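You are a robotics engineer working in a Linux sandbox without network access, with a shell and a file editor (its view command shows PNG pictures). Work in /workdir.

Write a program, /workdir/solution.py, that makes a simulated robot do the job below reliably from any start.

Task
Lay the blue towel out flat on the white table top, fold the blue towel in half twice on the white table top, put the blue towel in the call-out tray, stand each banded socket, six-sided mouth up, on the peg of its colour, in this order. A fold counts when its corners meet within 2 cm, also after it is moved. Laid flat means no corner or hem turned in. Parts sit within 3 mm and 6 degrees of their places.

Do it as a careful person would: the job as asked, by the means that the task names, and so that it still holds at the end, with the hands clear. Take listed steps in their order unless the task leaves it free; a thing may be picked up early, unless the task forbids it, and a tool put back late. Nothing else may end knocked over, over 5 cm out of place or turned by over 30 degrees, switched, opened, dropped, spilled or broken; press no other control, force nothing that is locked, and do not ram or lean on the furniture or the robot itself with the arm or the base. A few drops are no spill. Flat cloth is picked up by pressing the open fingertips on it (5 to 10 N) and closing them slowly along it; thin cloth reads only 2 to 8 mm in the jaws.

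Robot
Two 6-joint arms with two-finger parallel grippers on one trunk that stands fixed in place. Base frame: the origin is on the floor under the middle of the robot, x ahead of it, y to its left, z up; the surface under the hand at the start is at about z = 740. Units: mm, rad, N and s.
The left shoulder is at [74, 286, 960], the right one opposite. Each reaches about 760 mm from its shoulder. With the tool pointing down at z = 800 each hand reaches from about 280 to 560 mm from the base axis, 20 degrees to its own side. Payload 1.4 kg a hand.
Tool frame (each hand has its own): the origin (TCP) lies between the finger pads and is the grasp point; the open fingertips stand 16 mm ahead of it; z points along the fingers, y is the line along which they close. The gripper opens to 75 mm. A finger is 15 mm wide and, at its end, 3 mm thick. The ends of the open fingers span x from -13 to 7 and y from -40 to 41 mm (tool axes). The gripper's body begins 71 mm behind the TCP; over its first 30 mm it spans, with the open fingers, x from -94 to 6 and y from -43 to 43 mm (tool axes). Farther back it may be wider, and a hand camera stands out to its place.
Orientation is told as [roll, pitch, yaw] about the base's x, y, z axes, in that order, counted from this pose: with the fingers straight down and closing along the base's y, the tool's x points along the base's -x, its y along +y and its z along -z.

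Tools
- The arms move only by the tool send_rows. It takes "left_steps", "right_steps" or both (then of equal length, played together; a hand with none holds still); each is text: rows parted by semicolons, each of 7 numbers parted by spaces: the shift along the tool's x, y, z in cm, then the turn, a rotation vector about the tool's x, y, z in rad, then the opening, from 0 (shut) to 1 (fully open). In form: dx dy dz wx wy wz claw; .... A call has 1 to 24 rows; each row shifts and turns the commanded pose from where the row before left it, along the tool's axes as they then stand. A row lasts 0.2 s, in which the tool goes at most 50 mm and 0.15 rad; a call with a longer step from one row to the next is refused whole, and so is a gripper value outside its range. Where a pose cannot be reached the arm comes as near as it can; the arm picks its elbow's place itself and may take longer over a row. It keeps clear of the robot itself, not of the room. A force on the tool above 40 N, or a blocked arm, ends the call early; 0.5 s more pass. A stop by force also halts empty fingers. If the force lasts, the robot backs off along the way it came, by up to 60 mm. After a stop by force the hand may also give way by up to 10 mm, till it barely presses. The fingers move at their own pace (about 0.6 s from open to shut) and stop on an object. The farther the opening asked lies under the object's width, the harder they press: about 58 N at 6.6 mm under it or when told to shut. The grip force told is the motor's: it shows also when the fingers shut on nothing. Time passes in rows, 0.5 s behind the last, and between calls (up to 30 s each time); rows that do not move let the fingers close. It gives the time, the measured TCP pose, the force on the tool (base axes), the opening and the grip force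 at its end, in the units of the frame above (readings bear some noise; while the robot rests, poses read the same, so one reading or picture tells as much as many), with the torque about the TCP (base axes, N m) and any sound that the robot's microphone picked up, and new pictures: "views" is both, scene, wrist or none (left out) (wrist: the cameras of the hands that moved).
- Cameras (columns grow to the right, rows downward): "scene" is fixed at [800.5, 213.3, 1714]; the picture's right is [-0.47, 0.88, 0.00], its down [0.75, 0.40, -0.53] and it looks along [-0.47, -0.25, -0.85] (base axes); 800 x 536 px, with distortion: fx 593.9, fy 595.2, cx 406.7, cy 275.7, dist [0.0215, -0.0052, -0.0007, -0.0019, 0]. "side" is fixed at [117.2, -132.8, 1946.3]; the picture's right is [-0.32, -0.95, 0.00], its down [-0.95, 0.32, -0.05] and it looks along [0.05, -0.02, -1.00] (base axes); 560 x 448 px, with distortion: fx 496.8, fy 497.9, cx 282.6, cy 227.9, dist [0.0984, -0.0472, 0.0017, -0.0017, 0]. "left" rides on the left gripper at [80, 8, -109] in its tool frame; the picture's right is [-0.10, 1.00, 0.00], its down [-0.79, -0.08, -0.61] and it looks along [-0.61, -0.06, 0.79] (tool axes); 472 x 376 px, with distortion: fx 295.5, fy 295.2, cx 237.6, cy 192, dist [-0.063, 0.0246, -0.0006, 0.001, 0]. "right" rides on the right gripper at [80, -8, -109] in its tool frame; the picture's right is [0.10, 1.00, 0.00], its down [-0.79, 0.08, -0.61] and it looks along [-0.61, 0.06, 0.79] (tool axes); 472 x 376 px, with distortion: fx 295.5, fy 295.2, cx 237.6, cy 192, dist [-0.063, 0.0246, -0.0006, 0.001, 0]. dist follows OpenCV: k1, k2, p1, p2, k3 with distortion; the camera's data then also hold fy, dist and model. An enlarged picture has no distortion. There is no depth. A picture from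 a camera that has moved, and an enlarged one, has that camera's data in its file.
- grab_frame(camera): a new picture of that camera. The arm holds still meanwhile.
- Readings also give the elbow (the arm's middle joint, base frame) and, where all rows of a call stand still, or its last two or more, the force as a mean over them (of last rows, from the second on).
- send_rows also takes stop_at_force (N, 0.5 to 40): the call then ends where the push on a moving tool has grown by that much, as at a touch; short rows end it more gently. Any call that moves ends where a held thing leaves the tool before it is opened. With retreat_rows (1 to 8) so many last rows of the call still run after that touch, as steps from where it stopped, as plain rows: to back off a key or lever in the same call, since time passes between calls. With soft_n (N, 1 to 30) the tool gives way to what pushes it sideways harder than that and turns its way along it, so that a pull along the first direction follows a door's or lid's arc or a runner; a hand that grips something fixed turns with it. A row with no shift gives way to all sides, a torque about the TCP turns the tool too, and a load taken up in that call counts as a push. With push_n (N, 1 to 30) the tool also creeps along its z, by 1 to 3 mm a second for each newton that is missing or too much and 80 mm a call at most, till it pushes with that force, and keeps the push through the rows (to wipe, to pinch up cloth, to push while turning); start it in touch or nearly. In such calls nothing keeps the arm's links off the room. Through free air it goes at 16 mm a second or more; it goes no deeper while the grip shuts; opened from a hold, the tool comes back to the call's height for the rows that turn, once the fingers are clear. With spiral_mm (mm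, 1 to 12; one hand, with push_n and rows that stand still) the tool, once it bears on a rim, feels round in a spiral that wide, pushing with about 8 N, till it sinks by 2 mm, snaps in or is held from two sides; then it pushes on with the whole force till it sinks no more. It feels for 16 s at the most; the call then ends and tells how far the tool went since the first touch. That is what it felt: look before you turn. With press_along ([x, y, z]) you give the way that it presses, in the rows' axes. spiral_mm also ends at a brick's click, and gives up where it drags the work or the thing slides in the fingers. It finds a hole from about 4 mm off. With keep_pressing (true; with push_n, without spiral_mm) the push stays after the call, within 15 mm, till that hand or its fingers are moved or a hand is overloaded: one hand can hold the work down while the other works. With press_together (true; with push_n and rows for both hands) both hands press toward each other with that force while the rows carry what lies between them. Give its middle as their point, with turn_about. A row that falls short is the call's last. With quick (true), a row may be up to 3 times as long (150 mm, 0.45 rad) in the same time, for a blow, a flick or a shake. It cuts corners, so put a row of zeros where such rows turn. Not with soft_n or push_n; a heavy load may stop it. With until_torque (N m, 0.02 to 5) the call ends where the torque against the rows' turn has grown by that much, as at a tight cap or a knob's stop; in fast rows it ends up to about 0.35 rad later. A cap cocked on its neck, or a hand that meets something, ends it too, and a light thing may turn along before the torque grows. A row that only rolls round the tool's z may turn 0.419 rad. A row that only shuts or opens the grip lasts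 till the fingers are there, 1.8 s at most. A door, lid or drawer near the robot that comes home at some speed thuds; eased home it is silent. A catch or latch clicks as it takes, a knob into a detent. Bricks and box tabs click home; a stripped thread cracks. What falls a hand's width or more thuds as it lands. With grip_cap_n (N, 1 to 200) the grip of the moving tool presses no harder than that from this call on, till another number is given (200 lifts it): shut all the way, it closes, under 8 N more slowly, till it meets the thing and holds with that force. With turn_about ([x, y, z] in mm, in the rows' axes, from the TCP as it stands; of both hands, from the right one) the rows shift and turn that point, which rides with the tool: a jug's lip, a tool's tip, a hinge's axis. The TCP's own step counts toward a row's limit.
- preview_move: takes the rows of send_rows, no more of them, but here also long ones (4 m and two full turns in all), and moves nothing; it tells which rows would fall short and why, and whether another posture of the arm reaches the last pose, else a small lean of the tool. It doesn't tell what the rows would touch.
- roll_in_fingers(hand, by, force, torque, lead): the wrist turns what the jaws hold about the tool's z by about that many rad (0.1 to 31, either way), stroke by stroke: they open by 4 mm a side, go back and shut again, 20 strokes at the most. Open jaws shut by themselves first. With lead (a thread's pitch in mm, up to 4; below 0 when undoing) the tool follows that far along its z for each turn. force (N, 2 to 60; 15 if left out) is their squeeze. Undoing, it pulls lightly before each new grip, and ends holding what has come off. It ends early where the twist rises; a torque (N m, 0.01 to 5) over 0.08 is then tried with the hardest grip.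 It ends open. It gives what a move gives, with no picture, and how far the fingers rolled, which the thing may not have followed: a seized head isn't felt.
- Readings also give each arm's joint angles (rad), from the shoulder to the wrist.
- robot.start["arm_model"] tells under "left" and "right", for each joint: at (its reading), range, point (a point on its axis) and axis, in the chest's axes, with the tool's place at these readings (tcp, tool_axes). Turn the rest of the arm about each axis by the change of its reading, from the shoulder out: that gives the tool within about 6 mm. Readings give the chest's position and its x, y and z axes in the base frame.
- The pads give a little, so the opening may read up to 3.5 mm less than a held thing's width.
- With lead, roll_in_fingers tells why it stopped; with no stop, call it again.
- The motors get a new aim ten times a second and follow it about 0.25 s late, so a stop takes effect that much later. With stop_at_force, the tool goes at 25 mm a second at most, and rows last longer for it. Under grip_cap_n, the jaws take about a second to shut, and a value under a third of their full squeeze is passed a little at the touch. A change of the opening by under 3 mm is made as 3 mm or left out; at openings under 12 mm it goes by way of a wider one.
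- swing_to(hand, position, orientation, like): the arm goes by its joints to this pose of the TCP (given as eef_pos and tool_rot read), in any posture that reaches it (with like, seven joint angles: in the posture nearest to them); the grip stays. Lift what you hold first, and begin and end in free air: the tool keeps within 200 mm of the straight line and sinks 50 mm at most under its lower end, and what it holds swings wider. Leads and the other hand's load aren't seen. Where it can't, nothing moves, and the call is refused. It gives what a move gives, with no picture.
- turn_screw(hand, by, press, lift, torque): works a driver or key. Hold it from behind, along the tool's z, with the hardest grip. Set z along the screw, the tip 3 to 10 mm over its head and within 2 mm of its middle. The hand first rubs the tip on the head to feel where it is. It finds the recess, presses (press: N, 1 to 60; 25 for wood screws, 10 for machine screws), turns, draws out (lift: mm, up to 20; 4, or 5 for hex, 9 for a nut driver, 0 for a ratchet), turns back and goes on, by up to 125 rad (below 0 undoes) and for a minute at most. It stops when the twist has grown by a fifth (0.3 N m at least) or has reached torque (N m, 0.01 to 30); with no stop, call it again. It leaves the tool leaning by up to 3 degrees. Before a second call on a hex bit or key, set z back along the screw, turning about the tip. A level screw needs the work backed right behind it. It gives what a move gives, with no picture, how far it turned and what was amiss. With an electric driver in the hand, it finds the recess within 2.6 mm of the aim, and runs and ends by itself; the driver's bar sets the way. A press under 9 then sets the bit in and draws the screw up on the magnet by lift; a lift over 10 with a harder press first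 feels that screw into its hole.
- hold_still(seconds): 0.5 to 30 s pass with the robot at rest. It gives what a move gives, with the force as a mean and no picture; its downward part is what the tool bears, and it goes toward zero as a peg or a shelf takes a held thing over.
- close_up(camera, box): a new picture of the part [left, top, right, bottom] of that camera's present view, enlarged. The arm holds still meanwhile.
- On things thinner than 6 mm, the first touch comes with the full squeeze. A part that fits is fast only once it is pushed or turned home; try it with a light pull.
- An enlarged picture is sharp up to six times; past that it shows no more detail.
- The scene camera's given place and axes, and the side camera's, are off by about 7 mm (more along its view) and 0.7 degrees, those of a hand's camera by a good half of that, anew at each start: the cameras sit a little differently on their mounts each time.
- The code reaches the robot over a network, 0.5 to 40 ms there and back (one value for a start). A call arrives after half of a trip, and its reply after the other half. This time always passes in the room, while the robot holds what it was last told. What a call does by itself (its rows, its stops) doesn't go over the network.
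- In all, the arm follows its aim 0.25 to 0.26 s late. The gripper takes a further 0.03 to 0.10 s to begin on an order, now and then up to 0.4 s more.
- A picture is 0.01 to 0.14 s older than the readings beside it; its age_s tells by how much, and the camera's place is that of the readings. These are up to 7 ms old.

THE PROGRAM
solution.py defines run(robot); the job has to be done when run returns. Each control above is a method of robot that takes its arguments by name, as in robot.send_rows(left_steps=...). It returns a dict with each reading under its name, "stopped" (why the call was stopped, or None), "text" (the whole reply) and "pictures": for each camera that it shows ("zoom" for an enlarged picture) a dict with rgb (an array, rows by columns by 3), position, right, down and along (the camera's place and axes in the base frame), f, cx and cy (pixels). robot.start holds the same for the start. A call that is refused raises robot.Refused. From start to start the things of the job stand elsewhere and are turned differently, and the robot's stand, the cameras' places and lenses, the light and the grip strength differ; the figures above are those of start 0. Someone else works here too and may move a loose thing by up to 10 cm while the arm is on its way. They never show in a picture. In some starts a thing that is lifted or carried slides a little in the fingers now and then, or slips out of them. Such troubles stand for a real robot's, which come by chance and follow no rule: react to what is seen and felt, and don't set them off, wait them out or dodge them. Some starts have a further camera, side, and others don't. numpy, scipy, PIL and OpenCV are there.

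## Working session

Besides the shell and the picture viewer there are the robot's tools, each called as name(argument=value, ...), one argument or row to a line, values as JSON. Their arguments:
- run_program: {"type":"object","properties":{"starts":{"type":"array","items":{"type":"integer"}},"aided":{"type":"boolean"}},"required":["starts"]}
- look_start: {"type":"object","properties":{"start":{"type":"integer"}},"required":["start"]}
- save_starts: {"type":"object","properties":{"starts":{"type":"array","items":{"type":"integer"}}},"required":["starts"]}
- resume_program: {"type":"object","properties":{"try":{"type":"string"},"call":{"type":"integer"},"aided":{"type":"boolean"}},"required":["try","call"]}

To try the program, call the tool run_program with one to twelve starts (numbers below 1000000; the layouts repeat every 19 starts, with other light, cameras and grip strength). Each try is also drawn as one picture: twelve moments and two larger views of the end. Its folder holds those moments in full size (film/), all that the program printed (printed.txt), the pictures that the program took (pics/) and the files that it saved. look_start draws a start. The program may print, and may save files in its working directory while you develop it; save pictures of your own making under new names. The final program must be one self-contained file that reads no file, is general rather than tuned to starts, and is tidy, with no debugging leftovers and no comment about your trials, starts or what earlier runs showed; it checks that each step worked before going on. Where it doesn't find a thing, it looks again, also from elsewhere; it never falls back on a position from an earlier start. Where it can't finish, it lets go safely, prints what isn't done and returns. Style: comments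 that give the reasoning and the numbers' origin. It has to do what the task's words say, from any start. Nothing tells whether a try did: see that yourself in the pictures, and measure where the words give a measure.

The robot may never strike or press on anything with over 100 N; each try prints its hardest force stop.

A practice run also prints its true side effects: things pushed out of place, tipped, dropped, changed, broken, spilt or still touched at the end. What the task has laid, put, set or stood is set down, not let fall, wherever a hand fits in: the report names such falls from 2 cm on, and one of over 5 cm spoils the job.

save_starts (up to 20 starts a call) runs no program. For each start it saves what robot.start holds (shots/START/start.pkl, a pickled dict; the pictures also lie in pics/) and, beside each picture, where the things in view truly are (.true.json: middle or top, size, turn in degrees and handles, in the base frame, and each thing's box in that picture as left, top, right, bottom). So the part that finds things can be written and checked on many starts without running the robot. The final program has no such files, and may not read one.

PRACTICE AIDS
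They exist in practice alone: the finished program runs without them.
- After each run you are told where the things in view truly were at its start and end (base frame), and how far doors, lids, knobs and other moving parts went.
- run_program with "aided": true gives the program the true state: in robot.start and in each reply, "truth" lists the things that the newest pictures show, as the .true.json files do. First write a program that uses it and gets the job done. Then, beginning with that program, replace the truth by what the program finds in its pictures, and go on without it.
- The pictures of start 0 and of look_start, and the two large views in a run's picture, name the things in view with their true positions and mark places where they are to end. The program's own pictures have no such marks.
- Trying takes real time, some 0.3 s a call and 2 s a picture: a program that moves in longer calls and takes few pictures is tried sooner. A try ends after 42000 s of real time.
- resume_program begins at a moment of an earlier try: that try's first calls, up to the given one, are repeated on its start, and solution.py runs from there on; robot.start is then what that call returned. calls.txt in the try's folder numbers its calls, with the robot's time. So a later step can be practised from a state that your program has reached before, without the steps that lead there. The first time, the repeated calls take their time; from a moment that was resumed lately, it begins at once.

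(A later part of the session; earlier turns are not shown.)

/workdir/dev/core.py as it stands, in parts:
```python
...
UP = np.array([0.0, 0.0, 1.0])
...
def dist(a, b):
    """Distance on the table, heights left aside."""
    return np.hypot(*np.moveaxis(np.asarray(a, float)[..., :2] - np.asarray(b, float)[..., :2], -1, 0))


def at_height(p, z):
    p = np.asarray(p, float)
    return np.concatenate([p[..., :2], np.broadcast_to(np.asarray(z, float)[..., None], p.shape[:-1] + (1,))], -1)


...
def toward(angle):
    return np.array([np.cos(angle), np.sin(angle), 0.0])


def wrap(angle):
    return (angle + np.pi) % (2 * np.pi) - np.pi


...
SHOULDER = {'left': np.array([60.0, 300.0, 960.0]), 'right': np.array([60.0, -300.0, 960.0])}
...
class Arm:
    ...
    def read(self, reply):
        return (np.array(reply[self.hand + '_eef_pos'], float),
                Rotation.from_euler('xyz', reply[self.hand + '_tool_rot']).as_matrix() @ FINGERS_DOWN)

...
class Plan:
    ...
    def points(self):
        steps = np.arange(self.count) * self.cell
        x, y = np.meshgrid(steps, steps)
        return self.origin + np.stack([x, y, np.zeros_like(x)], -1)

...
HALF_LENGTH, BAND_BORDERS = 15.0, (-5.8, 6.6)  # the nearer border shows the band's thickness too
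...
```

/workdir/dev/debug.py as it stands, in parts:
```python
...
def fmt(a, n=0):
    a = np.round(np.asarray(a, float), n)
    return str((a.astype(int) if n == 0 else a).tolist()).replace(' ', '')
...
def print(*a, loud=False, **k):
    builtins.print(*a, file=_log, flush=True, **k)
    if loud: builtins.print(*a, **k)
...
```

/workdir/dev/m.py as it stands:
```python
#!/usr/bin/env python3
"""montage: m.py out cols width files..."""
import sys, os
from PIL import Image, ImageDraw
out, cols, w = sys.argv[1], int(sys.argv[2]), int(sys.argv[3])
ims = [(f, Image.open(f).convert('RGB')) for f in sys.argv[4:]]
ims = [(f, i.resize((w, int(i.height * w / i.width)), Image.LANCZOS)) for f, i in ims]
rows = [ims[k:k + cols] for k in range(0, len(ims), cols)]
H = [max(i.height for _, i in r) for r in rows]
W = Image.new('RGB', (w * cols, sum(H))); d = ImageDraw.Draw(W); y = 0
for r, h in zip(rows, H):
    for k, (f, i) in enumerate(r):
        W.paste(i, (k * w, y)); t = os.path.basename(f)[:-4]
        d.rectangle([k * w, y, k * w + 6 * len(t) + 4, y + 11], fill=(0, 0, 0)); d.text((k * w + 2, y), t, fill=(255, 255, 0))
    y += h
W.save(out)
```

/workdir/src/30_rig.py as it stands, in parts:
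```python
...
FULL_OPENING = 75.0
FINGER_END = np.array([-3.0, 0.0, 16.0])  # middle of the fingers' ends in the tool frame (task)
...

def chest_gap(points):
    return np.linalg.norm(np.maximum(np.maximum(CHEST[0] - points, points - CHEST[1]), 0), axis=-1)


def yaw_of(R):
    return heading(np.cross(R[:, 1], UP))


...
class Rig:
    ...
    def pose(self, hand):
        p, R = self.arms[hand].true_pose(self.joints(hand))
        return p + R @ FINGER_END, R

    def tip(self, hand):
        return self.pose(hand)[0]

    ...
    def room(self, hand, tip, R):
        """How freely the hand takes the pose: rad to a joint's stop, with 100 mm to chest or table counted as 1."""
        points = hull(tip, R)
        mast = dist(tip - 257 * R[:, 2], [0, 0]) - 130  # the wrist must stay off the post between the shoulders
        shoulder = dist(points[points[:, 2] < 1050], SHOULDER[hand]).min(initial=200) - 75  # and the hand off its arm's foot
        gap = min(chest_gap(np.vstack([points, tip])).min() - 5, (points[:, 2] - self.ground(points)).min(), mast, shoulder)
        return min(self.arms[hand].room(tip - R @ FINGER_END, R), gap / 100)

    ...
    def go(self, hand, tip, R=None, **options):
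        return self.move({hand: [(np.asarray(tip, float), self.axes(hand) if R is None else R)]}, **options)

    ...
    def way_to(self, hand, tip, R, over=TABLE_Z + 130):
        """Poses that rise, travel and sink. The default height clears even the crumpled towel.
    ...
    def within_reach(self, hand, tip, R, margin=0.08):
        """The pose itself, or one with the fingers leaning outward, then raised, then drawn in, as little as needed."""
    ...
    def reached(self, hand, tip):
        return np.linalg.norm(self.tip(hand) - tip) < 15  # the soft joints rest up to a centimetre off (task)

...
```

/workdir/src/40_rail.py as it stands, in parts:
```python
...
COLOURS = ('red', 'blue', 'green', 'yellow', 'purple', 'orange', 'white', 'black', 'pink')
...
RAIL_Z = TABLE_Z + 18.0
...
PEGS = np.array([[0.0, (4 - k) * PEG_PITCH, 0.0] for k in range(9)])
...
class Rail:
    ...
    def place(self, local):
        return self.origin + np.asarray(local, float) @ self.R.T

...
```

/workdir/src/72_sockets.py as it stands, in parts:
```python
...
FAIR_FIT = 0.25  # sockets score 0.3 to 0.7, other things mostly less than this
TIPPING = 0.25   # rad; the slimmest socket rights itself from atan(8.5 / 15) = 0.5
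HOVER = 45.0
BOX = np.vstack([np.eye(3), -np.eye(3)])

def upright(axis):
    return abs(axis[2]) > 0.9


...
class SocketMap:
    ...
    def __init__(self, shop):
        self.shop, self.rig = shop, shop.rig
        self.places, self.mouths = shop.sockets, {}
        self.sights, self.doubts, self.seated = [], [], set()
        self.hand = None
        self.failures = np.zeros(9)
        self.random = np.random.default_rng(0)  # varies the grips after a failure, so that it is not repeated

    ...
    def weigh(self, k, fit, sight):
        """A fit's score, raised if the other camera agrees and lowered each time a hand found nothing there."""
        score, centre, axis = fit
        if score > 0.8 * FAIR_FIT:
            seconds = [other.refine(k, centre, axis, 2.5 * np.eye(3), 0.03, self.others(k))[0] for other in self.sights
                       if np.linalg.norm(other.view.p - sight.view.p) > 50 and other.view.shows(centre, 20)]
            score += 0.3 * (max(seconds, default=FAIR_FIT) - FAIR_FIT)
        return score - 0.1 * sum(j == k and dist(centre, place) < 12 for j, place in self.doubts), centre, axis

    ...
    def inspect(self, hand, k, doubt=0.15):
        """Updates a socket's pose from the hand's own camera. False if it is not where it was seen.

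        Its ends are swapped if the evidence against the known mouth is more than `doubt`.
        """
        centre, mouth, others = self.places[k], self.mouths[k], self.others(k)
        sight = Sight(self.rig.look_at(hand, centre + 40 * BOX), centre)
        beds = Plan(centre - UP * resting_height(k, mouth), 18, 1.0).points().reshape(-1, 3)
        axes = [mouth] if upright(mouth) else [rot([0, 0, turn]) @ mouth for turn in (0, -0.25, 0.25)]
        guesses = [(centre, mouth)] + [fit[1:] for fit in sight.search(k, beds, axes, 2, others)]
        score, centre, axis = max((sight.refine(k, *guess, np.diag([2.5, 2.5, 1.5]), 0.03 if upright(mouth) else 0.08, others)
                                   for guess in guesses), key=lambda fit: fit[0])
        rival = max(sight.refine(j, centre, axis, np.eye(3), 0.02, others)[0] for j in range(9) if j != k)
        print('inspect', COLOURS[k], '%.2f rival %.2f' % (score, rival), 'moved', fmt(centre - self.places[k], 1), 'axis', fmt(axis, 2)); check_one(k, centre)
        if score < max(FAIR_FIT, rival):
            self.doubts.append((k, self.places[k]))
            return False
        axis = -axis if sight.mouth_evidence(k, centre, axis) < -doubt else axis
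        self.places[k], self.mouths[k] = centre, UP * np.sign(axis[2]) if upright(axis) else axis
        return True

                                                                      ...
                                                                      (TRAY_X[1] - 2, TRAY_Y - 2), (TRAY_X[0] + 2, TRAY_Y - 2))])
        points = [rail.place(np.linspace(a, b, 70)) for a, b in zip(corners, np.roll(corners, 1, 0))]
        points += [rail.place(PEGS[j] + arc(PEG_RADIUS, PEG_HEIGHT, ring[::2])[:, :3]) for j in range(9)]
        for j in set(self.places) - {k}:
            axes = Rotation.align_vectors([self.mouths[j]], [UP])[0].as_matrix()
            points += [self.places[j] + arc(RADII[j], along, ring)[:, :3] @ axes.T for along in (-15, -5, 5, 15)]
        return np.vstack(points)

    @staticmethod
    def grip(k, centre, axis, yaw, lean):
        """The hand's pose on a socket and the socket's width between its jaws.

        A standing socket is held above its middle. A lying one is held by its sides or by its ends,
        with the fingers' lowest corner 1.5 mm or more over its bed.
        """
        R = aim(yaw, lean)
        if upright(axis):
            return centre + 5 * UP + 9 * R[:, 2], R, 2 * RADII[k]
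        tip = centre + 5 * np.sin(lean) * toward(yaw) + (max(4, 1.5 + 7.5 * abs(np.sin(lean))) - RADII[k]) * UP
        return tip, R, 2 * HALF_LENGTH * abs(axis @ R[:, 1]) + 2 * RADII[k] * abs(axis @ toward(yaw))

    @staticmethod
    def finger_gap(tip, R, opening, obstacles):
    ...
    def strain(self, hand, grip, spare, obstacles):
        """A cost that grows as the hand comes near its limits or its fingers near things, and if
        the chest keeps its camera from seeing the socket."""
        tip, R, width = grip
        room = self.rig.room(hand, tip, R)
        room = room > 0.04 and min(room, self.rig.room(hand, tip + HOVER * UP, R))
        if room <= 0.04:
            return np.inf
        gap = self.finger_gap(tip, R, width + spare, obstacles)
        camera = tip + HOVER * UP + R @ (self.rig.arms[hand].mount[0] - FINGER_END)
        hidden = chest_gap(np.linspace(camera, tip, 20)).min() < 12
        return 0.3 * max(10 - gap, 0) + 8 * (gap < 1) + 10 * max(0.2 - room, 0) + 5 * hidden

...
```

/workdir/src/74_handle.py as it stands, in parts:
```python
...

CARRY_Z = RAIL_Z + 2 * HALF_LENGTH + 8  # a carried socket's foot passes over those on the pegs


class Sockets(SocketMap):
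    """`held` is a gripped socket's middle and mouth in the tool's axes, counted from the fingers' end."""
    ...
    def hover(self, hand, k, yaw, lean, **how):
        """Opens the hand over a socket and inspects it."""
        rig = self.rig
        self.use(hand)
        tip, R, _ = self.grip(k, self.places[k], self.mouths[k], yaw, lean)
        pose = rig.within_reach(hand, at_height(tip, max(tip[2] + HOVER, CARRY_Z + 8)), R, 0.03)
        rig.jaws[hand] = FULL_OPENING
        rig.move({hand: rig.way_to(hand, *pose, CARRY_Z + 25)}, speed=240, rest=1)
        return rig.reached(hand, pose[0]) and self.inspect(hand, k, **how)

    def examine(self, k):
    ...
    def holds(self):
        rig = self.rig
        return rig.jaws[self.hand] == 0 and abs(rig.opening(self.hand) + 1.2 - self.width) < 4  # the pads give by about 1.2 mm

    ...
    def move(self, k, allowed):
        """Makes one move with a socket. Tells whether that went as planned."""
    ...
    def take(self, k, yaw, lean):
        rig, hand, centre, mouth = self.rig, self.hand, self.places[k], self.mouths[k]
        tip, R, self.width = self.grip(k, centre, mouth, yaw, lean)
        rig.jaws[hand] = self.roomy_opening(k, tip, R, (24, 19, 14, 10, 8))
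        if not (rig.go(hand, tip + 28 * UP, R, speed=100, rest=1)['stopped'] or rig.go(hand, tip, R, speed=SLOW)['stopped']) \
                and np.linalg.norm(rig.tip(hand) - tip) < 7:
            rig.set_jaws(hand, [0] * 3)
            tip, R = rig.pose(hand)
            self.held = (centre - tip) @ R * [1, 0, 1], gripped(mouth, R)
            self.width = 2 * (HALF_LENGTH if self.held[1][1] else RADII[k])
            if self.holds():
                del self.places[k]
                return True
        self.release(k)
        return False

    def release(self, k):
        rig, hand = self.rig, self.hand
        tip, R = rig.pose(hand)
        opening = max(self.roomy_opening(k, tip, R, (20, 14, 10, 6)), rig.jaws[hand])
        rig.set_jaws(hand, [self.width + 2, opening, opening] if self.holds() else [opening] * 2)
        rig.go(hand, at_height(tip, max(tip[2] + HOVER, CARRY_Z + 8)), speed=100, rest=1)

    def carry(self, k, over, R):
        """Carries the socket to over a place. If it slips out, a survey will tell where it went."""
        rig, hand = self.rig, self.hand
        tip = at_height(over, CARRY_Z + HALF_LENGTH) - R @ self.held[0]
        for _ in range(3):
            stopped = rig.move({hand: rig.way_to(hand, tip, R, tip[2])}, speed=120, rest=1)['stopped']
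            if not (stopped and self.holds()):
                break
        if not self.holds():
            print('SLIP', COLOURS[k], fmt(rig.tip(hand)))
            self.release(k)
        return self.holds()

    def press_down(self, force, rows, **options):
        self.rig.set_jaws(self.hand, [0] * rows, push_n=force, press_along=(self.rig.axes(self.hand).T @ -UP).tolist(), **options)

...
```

```bash
cd /workdir && python3 - <<'EOF'
import re
def sub(f, a, b, n=1):
    s = open(f).read(); assert s.count(a) >= 1, (f, a); open(f, 'w').write(s.replace(a, b, n))
sub('src/30_rig.py', """

def chest_gap(points):""", """JAW_SLIDES = np.array([(x, y, z) for x in (-60, 0) for y in (-70, 70) for z in (-60, -100)], float)  # with the jaws open


def chest_gap(points):""")
sub('src/30_rig.py', """        shoulder = dist(points[points[:, 2] < 1050], SHOULDER[hand]).min(initial=200) - 75  # and the hand off its arm's foot
""", """        shoulder = min(dist(part[part[:, 2] < 1050], SHOULDER[hand]).min(initial=200) - least  # and the hand off its arm's foot
                       for part, least in ((points, 70), (tip + (JAW_SLIDES - FINGER_END) @ R.T, 97)))
""")
sub('src/74_handle.py', """        pose = rig.within_reach(hand, at_height(tip, max(tip[2] + HOVER, CARRY_Z + 8)), R, 0.03)
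        rig.jaws[hand] = FULL_OPENING
        rig.move({hand: rig.way_to(hand, *pose, CARRY_Z + 25)}, speed=240, rest=1)
        return rig.reached(hand, pose[0]) and self.inspect(hand, k, **how)
""", """        pose = rig.within_reach(hand, self.over(tip, R), R, 0.03)
        rig.jaws[hand] = FULL_OPENING
        rig.move({hand: rig.way_to(hand, *pose, CARRY_Z + 25)}, speed=240, rest=1)
        if not rig.reached(hand, pose[0]):
            self.blocked.append((hand, tip, yaw))
            return False
        return self.inspect(hand, k, **how)
""")
sub('src/74_handle.py', """        rig.go(hand, at_height(tip, max(tip[2] + HOVER, CARRY_Z + 8)), speed=100, rest=1)
""", """        rig.move({hand: [(at_height(tip, self.over(tip, R)[2] - 5), R), rig.within_reach(hand, self.over(tip, R), R, 0.03)]}, speed=100, rest=1)
""")
sub('src/74_handle.py', """CARRY_Z = RAIL_Z + 2 * HALF_LENGTH + 8  # a carried socket's foot passes over those on the pegs


""", "")
sub('src/72_sockets.py', """HOVER = 45.0
""", """CARRY_Z = RAIL_Z + 2 * HALF_LENGTH + 8  # a carried socket's foot passes over those on the pegs
""")
sub('src/72_sockets.py', """        self.sights, self.doubts, self.seated = [], [], set()
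""", """        self.sights, self.seated = [], set()
        self.doubts, self.blocked = [], []  # where a hand found no socket, and where it did not get to
""")
sub('src/72_sockets.py', """    @staticmethod
    def finger_gap(""", """    @staticmethod
    def over(tip, R):
        \"\"\"Where the fingers wait over a grip. Leaning far, the camera would look past it from straight above.\"\"\"
        return at_height(tip - 40 * max(R[:, 2] @ toward(yaw_of(R)), 0) * toward(yaw_of(R)), max(tip[2] + 45, CARRY_Z + 8))

    @staticmethod
    def finger_gap(""")
sub('src/72_sockets.py', """self.rig.room(hand, tip + HOVER * UP, R))
        if room <= 0.04:
            return np.inf
""", """self.rig.room(hand, self.over(tip, R), R))
        if room <= 0.04 or any(h == hand and dist(tip, place) < 25 and abs(wrap(yaw - yaw_of(R))) < 0.35 for h, place, yaw in self.blocked):
            return np.inf
""")
sub('src/72_sockets.py', "camera = tip + HOVER * UP + R @", "camera = self.over(tip, R) + R @")
sub('src/72_sockets.py', "if score < max(FAIR_FIT, rival):", "if score < max(0.8 * FAIR_FIT, rival):")
sub('src/72_sockets.py', """        return score - 0.1 * sum(""", """        if upright(axis) and dist(centre, self.shop.rail.place(PEGS)).min() < 8:  # from above, an empty peg on its disc looks much the same
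            score -= 0.15
        return score - 0.1 * sum(""")
sub('src/74_handle.py', """        if not (rig.go(hand, tip + 28 * UP, R, speed=100, rest=1)['stopped'] or""", """        above = [rig.within_reach(hand, at_height(tip, self.over(tip, R)[2] - 5), R, 0.0), (tip + 28 * UP, R)]
        if not (rig.move({hand: above}, speed=100, rest=1)['stopped'] or""")
sub('src/74_handle.py', """        if not self.holds():
            print('SLIP', COLOURS[k], fmt(rig.tip(hand)))
            self.release(k)
        return self.holds()
""", """        if not self.holds():
            print('SLIP', COLOURS[k], fmt(rig.tip(hand)))
            self.release(k)
        elif not rig.reached(hand, tip):
            self.blocked.append((hand, tip, yaw_of(R)))
        return self.holds()
""")
EOF
grep -n HOVER src/*.py; sed -n 1,60p src/40_rail.py | head -70; ./build.sh dev/p29.py; cd dev; python3 t29.py 2>&1 | tail -12 | cut -c1-200
```

```text
# ----------------------------------------------------------------------------------------------
# The tray's peg rail, and calibration on it
# ----------------------------------------------------------------------------------------------

# The rail's frame: origin on the middle disc, x toward the tray's bay, y toward the red end.
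# Its measures (mm) and colours were taken from close-ups of the tray.
COLOURS = ('red', 'blue', 'green', 'yellow', 'purple', 'orange', 'white', 'black', 'pink')
DISC_RGB = np.array([(220, 70, 60), (80, 130, 220), (70, 190, 110), (240, 225, 110), (160, 110, 215),
                     (235, 140, 80), (240, 240, 240), (60, 60, 62), (235, 130, 205)], float)
RAIL_GREY = 115.0
RAIL_Z = TABLE_Z + 18.0
PEG_PITCH, PEG_RADIUS, PEG_HEIGHT, DISC_RADIUS = 35.1, 4.5, 14.0, 14.45
STRIP_NEAR, STRIP_FAR = -20.7, -37.0  # the white strip with the numbers
PEGS = np.array([[0.0, (4 - k) * PEG_PITCH, 0.0] for k in range(9)])
TRAY_X, TRAY_Y = (-44.0, 226.0), 165.0
BAY_CENTRE, BAY_HALF = np.array([125.0, 0.0, TABLE_Z + 4 - RAIL_Z]), np.array([95.0, 158.0])


class Rail:
    def __init__(self, x, y, yaw):
        self.origin, self.yaw = np.array([x, y, RAIL_Z]), yaw
        self.R = rot([0, 0, yaw])

    def place(self, local):
        return self.origin + np.asarray(local, float) @ self.R.T

    def local(self, points):
        return (np.asarray(points, float) - self.origin) @ self.R

    def tray_gap(self, points):
        """Distance of points from the tray, on the table."""
        x, y, _ = np.moveaxis(self.local(points), -1, 0)
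        return np.hypot(np.maximum(np.maximum(TRAY_X[0] - x, x - TRAY_X[1]), 0), np.maximum(np.abs(y) - TRAY_Y, 0))

    def covers(self, points):
        """Which points lie on the rail, whose blue and purple discs could pass for cloth."""
        x, y, _ = np.moveaxis(self.local(points), -1, 0)
        return (np.abs(x) < 28) & (np.abs(y) < TRAY_Y - 25)

    def seen_from(self, view):
        """The view with its pose told in the rail's frame."""
        return View(view.picture, self.local(view.p), self.R.T @ view.R)


def chroma(rgb):
    r, g, b = np.moveaxis(rgb, -1, 0)
    return np.stack([r - g, b - g, (r + g + b) / 6], -1).astype(np.float32)


def search_rail(view, around, reach, yaws):
    """Matches a drawing of the rail against the view from above. Returns its score and the rail."""
    cell = 3.0
    plan = Plan(at_height(around, RAIL_Z), reach + 168, cell)
    seen = chroma(np.nan_to_num(view.sample(plan.points()), nan=RAIL_GREY))
    grid = Plan([0, 0, 0], 168, cell).points()
    best = (-1.0, None)
    for yaw in yaws:
        local = grid @ rot([0, 0, yaw])
060_start1 10s [68,-150]rr0.17r. [67,-91]r0.17r. [-68,-8]ll0.07l. [18,-12]lr0.07r. [-94,-41]lr0.17r. [-69,-129]rr0.17r. [-100,-30]lr0.07l. [70,54]rr0.07r. [-130,139]lr0.07r. [-141,18]l0.07l.
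060_start11 9s [59,-186]ll0.07l. [-154,24]ll0.07l. [-105,94]l0.07l. [-133,87]l0.07l. [-122,81]ll0.07l. [45,107]ll0.17l. [-168,26]ll0.07l. [39,-101]ll0.07l. [31,137]ll0.07l. [-64,6]ll0.07l.
060_start5 7s [60,89]X [51,31]X [-169,-108]r0.07r. [-144,22]r0.07r. [47,21]lr0.07l. [-85,-10]rr0.07r. [-109,-110]lr0.07r. [-76,-53]rr0.07r. [-23,94]lr0.07r. [-79,-43]r0.07r.
060_start3 8s [-119,-101]rr0.07l. [-91,-90]l0.07l. [59,41]lr0.07l. [-151,-29]l0.07r. [-96,69]r0.02l. [-133,138]lr0.07l. [42,-156]r0.07r. [-123,-63]l0.07l. [-72,141]lr0.07l. [3,-17]rr0.07r.
```

run_program(
  starts=[1,5,10,16,3,4],
  aided=true,
)

```text
start 1: the program ran to its end; ended at 783 s after 435 calls; force stops 0; side effects: none; picture: runs/062_start1/film.png
truly, at the start (base frame, mm): blue towel middle [369.0, -295.0, 761.0], its own corners [[455.0, -197.0, 748.0], [378.0, -284.0, 741.0], [327.0, -428.0, 742.0], [255.0, -271.0, 741.0]], 22% lying open; white table top top [500.0, -470.0, 740.0], turned 90.0 degrees; call-out tray top [479.0, 80.0, 744.0], turned -90.0 degrees; red banded socket middle [251.0, 128.0, 755.0], turned 60.0 degrees; blue banded socket middle [233.0, -102.0, 755.0], turned -81.0 degrees; green banded socket middle [263.0, 217.0, 755.0], turned -73.0 degrees; yellow banded socket middle [205.0, 182.0, 755.0], turned 134.0 degrees; purple banded socket middle [267.0, 45.0, 755.0], turned -121.0 degrees; orange banded socket middle [230.0, -203.0, 755.0], turned -12.0 degrees; white banded socket middle [200.0, 98.0, 755.0], turned -6.0 degrees; black banded socket middle [190.0, -6.0, 755.0], turned -87.0 degrees; pink banded socket middle [207.0, 271.0, 755.0], turned -130.0 degrees; call-out tray middle [445.0, 80.0, 754.0], turned -90.0 degrees
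truly, at the end (base frame, mm): blue towel middle [369.0, -295.0, 761.0], its own corners [[455.0, -197.0, 748.0], [378.0, -284.0, 741.0], [327.0, -428.0, 742.0], [255.0, -271.0, 741.0]], 22% lying open; white table top top [500.0, -470.0, 740.0], turned 90.0 degrees; call-out tray top [479.0, 80.0, 744.0], turned -90.0 degrees; red banded socket middle [355.0, 221.0, 773.0], turned -57.0 degrees; blue banded socket middle [355.0, 186.0, 773.0], turned -61.0 degrees; green banded socket middle [355.0, 151.0, 773.0], turned -91.0 degrees; yellow banded socket middle [355.0, 115.0, 773.0], turned 104.0 degrees; purple banded socket middle [355.0, 80.0, 773.0], turned -134.0 degrees; orange banded socket middle [328.0, 57.0, 768.0], turned -146.0 degrees; white banded socket middle [355.0, 10.0, 773.0], turned -23.0 degrees; black banded socket middle [190.0, -6.0, 755.0], turned -87.0 degrees; pink banded socket middle [355.0, -60.0, 773.0], turned -75.0 degrees; rocker arm middle [254.0, 555.0, 745.0], turned -90.0 degrees; guide plate middle [276.0, 425.0, 748.0], turned -90.0 degrees; cork gasket middle [432.0, 515.0, 749.0], turned -90.0 degrees
RES left ['orange', 'black'] [0,0,0,0,0,0,0,9,5]
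RES orange [-26,13,-5] 90
RES black [-164,22,-18] 0
RES end t770 cpu 273

start 5: the program ran to its end; ended at 422 s after 273 calls; force stops 0; side effects: none; picture: runs/062_start5/film.png
truly, at the start (base frame, mm): blue towel middle [336.0, -342.0, 767.0], its own corners [[467.0, -307.0, 747.0], [353.0, -331.0, 741.0], [210.0, -360.0, 741.0], [279.0, -274.0, 741.0]], 17% lying open; white table top top [304.0, -545.0, 740.0], turned 45.0 degrees; call-out tray top [678.0, -141.0, 744.0], turned -135.0 degrees; red banded socket middle [553.0, 61.0, 755.0], turned -154.0 degrees; blue banded socket middle [471.0, -11.0, 755.0], turned -113.0 degrees; green banded socket middle [590.0, 155.0, 755.0], turned 116.0 degrees; yellow banded socket middle [518.0, 34.0, 755.0], turned -24.0 degrees; purple banded socket middle [450.0, 35.0, 755.0], turned 6.0 degrees; orange banded socket middle [547.0, 113.0, 755.0], turned 176.0 degrees; white banded socket middle [410.0, -40.0, 755.0], turned 108.0 degrees; black banded socket middle [384.0, -80.0, 755.0], turned -65.0 degrees; pink banded socket middle [602.0, 74.0, 755.0], turned -143.0 degrees; call-out tray middle [654.0, -117.0, 754.0], turned -135.0 degrees
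truly, at the end (base frame, mm): blue towel middle [336.0, -341.0, 765.0], its own corners [[470.0, -311.0, 746.0], [353.0, -331.0, 741.0], [210.0, -360.0, 741.0], [272.0, -263.0, 741.0]], 17% lying open; white table top top [304.0, -545.0, 740.0], turned 45.0 degrees; call-out tray top [679.0, -143.0, 744.0], turned -136.0 degrees; red banded socket middle [694.0, 44.0, 773.0], turned -98.0 degrees; blue banded socket middle [668.0, 19.0, 773.0], turned 61.0 degrees; green banded socket middle [643.0, -6.0, 773.0], turned 87.0 degrees; yellow banded socket middle [618.0, -30.0, 773.0], turned -42.0 degrees; purple banded socket middle [593.0, -54.0, 773.0], turned -2.0 degrees; orange banded socket middle [568.0, -79.0, 773.0], turned -158.0 degrees; white banded socket middle [542.0, -103.0, 773.0], turned 102.0 degrees; black banded socket middle [517.0, -128.0, 773.0], turned -70.0 degrees; pink banded socket middle [492.0, -153.0, 773.0], turned -177.0 degrees; folded orange t-shirt middle [-190.0, -855.0, 769.0], turned -134.0 degrees; folded orange t-shirt middle [-174.0, -864.0, 749.0], turned -136.0 degrees
RES left [] [0,0,0,0,6,0,0,0,0]
RES end t419 cpu 112

start 10: the program ran to its end; ended at 768 s after 465 calls; force stops 0; side effects: tote socket on the floor; picture: runs/062_start10/film.png
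truly, at the start (base frame, mm): blue towel middle [350.0, -297.0, 763.0], its own corners [[487.0, -258.0, 741.0], [370.0, -281.0, 741.0], [206.0, -329.0, 741.0], [296.0, -232.0, 741.0]], 19% lying open; white table top top [304.0, -474.0, 740.0], turned 45.0 degrees; call-out tray top [678.0, -70.0, 744.0], turned -135.0 degrees; red banded socket middle [410.0, -4.0, 755.0], turned -98.0 degrees; blue banded socket middle [365.0, -23.0, 755.0], turned -93.0 degrees; green banded socket middle [517.0, 54.0, 755.0], turned -172.0 degrees; yellow banded socket middle [438.0, 93.0, 755.0], turned 110.0 degrees; purple banded socket middle [545.0, 158.0, 755.0], turned 43.0 degrees; orange banded socket middle [607.0, 224.0, 755.0], turned -133.0 degrees; white banded socket middle [325.0, -64.0, 755.0], turned -97.0 degrees; black banded socket middle [715.0, 189.0, 755.0], turned -86.0 degrees; pink banded socket middle [628.0, 180.0, 755.0], turned -93.0 degrees
truly, at the end (base frame, mm): blue towel middle [350.0, -297.0, 763.0], its own corners [[487.0, -258.0, 741.0], [370.0, -281.0, 741.0], [206.0, -329.0, 741.0], [296.0, -232.0, 741.0]], 19% lying open; white table top top [304.0, -474.0, 740.0], turned 45.0 degrees; call-out tray top [681.0, -72.0, 744.0], turned -135.0 degrees; red banded socket middle [410.0, -4.0, 755.0], turned -98.0 degrees; blue banded socket middle [636.0, 200.0, 755.0], turned -57.0 degrees; green banded socket middle [644.0, 66.0, 773.0], turned 120.0 degrees; yellow banded socket middle [619.0, 41.0, 773.0], turned 101.0 degrees; purple banded socket middle [-164.0, 876.0, 10.0], turned 46.0 degrees; orange banded socket middle [498.0, -51.0, 768.0], turned 159.0 degrees; white banded socket middle [544.0, -33.0, 773.0], turned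 -110.0 degrees; black banded socket middle [715.0, 189.0, 755.0], turned -86.0 degrees; pink banded socket middle [494.0, -82.0, 773.0], turned -105.0 degrees; folded orange t-shirt middle [-190.0, -785.0, 769.0], turned -134.0 degrees; folded orange t-shirt middle [-174.0, -793.0, 749.0], turned -136.0 degrees
RES left ['red', 'blue', 'purple', 'orange', 'black'] [0,2,3,0,1,4,0,6,1]
RES red [-283,-116,-18] 0
RES blue [-30,110,-18] 0
RES purple [-746,869,-763] 90
RES orange [-70,-42,-5] 90
RES black [200,245,-18] 0
RES end t761 cpu 274

start 16: the program ran to its end; ended at 544 s after 295 calls; force stops 0; side effects: none; picture: runs/062_start16/film.png
truly, at the start (base frame, mm): blue towel middle [371.0, -236.0, 763.0], its own corners [[439.0, -109.0, 742.0], [396.0, -199.0, 741.0], [322.0, -364.0, 741.0], [271.0, -204.0, 741.0]], 21% lying open; white table top top [500.0, -470.0, 740.0], turned 90.0 degrees; call-out tray top [479.0, 80.0, 744.0], turned -90.0 degrees; red banded socket middle [372.0, -124.0, 755.0], turned 99.0 degrees; blue banded socket middle [275.0, -54.0, 755.0], turned 153.0 degrees; green banded socket middle [198.0, 134.0, 755.0], turned -51.0 degrees; yellow banded socket middle [234.0, 84.0, 755.0], turned 157.0 degrees; purple banded socket middle [194.0, 37.0, 755.0], turned -97.0 degrees; orange banded socket middle [192.0, 187.0, 755.0], turned -102.0 degrees; white banded socket middle [213.0, -64.0, 755.0], turned 73.0 degrees; black banded socket middle [197.0, 243.0, 755.0], turned -12.0 degrees; pink banded socket middle [276.0, 186.0, 755.0], turned -179.0 degrees; call-out tray middle [445.0, 80.0, 754.0], turned -90.0 degrees
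truly, at the end (base frame, mm): blue towel middle [407.0, -278.0, 758.0], its own corners [[514.0, -278.0, 741.0], [474.0, -329.0, 741.0], [345.0, -355.0, 741.0], [384.0, -240.0, 741.0]], 18% lying open; white table top top [500.0, -470.0, 740.0], turned 90.0 degrees; call-out tray top [480.0, 81.0, 744.0], turned -90.0 degrees; red banded socket middle [356.0, 222.0, 773.0], turned 110.0 degrees; blue banded socket middle [356.0, 186.0, 773.0], turned 156.0 degrees; green banded socket middle [356.0, 151.0, 773.0], turned -87.0 degrees; yellow banded socket middle [356.0, 116.0, 773.0], turned 168.0 degrees; purple banded socket middle [356.0, 81.0, 773.0], turned -154.0 degrees; orange banded socket middle [356.0, 45.0, 773.0], turned -170.0 degrees; white banded socket middle [356.0, 10.0, 773.0], turned 113.0 degrees; black banded socket middle [356.0, -24.0, 773.0], turned -11.0 degrees; pink banded socket middle [356.0, -60.0, 773.0], turned 151.0 degrees; spring retainer middle [225.0, 627.0, 744.0], turned -90.0 degrees; rocker arm middle [254.0, 555.0, 745.0], turned -90.0 degrees; cover nut middle [290.0, 638.0, 745.0], turned -90.0 degrees; cork gasket middle [432.0, 515.0, 749.0], turned -90.0 degrees
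RES left [] [0,0,0,0,0,0,0,0,2]
RES end t541 cpu 132

start 3: the program ran to its end; ended at 771 s after 454 calls; force stops 0; side effects: none; picture: runs/062_start3/film.png
truly, at the start (base frame, mm): blue towel middle [349.0, -270.0, 767.0], its own corners [[464.0, -217.0, 744.0], [346.0, -264.0, 741.0], [215.0, -301.0, 746.0], [365.0, -208.0, 744.0]], 19% lying open; white table top top [304.0, -474.0, 740.0], turned 45.0 degrees; call-out tray top [678.0, -70.0, 744.0], turned -135.0 degrees; red banded socket middle [345.0, 3.0, 755.0], turned -80.0 degrees; blue banded socket middle [443.0, -1.0, 755.0], turned 161.0 degrees; green banded socket middle [470.0, 32.0, 755.0], turned 156.0 degrees; yellow banded socket middle [523.0, 68.0, 755.0], turned 75.0 degrees; purple banded socket middle [385.0, 51.0, 755.0], turned 124.0 degrees; orange banded socket middle [580.0, 205.0, 755.0], turned -145.0 degrees; white banded socket middle [621.0, 240.0, 755.0], turned -111.0 degrees; black banded socket middle [549.0, 114.0, 755.0], turned -153.0 degrees; pink banded socket middle [533.0, 174.0, 755.0], turned -161.0 degrees
truly, at the end (base frame, mm): blue towel middle [349.0, -270.0, 767.0], its own corners [[464.0, -217.0, 744.0], [346.0, -264.0, 741.0], [215.0, -301.0, 746.0], [365.0, -208.0, 744.0]], 19% lying open; white table top top [304.0, -474.0, 740.0], turned 45.0 degrees; call-out tray top [678.0, -71.0, 744.0], turned -135.0 degrees; red banded socket middle [312.0, -54.0, 755.0], turned -83.0 degrees; blue banded socket middle [637.0, 192.0, 755.0], turned 148.0 degrees; green banded socket middle [640.0, 66.0, 773.0], turned -167.0 degrees; yellow banded socket middle [603.0, 174.0, 749.0], turned 113.0 degrees; purple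 banded socket middle [590.0, 17.0, 773.0], turned 150.0 degrees; orange banded socket middle [565.0, -8.0, 773.0], turned -177.0 degrees; white banded socket middle [541.0, -33.0, 773.0], turned 169.0 degrees; black banded socket middle [515.0, -59.0, 773.0], turned 140.0 degrees; pink banded socket middle [490.0, -84.0, 773.0], turned -123.0 degrees; folded orange t-shirt middle [-190.0, -785.0, 769.0], turned -134.0 degrees; folded orange t-shirt middle [-174.0, -793.0, 749.0], turned -136.0 degrees
RES left ['red', 'blue', 'yellow'] [0,4,0,6,0,1,0,0,0]
RES red [-376,-172,-18] 0
RES blue [-27,100,-18] 0
RES yellow [-12,132,-24] 90
RES end t765 cpu 244

start 4: the program ran to its end; ended at 598 s after 332 calls; force stops 0; side effects: none; picture: runs/062_start4/film.png
truly, at the start (base frame, mm): blue towel middle [380.0, 97.0, 768.0], its own corners [[454.0, 202.0, 741.0], [396.0, 142.0, 741.0], [325.0, -29.0, 741.0], [334.0, 147.0, 741.0]], 18% lying open; white table top top [500.0, -170.0, 740.0], turned 90.0 degrees; call-out tray top [479.0, 380.0, 744.0], turned -90.0 degrees; red banded socket middle [276.0, 334.0, 755.0], turned 119.0 degrees; blue banded socket middle [195.0, 447.0, 755.0], turned -139.0 degrees; green banded socket middle [250.0, 545.0, 755.0], turned 67.0 degrees; yellow banded socket middle [189.0, 522.0, 755.0], turned -25.0 degrees; purple banded socket middle [280.0, 279.0, 755.0], turned -138.0 degrees; orange banded socket middle [253.0, 83.0, 755.0], turned 83.0 degrees; white banded socket middle [270.0, 443.0, 755.0], turned 101.0 degrees; black banded socket middle [212.0, 318.0, 755.0], turned -84.0 degrees; pink banded socket middle [200.0, 257.0, 755.0], turned -56.0 degrees; call-out tray middle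 [445.0, 380.0, 754.0], turned -90.0 degrees; guide plate middle [276.0, 725.0, 748.0], turned -90.0 degrees
truly, at the end (base frame, mm): blue towel middle [376.0, 98.0, 767.0], its own corners [[456.0, 199.0, 741.0], [396.0, 142.0, 741.0], [325.0, -28.0, 741.0], [316.0, 147.0, 741.0]], 19% lying open; white table top top [500.0, -170.0, 740.0], turned 90.0 degrees; call-out tray top [479.0, 380.0, 744.0], turned -90.0 degrees; red banded socket middle [355.0, 521.0, 773.0], turned 163.0 degrees; blue banded socket middle [355.0, 485.0, 773.0], turned -144.0 degrees; green banded socket middle [355.0, 450.0, 773.0], turned 77.0 degrees; yellow banded socket middle [355.0, 415.0, 773.0], turned -35.0 degrees; purple banded socket middle [355.0, 380.0, 773.0], turned -75.0 degrees; orange banded socket middle [355.0, 345.0, 773.0], turned 2.0 degrees; white banded socket middle [355.0, 310.0, 773.0], turned 131.0 degrees; black banded socket middle [355.0, 275.0, 773.0], turned -18.0 degrees; pink banded socket middle [355.0, 239.0, 773.0], turned -111.0 degrees; guide plate middle [276.0, 725.0, 748.0], turned -90.0 degrees; rocker arm middle [254.0, 803.0, 745.0], turned -90.0 degrees; folded orange t-shirt middle [371.0, -739.0, 769.0], turned -89.0 degrees; folded orange t-shirt middle [388.0, -734.0, 749.0], turned -91.0 degrees
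RES left [] [0,0,0,0,0,1,0,0,0]
RES end t595 cpu 146
```

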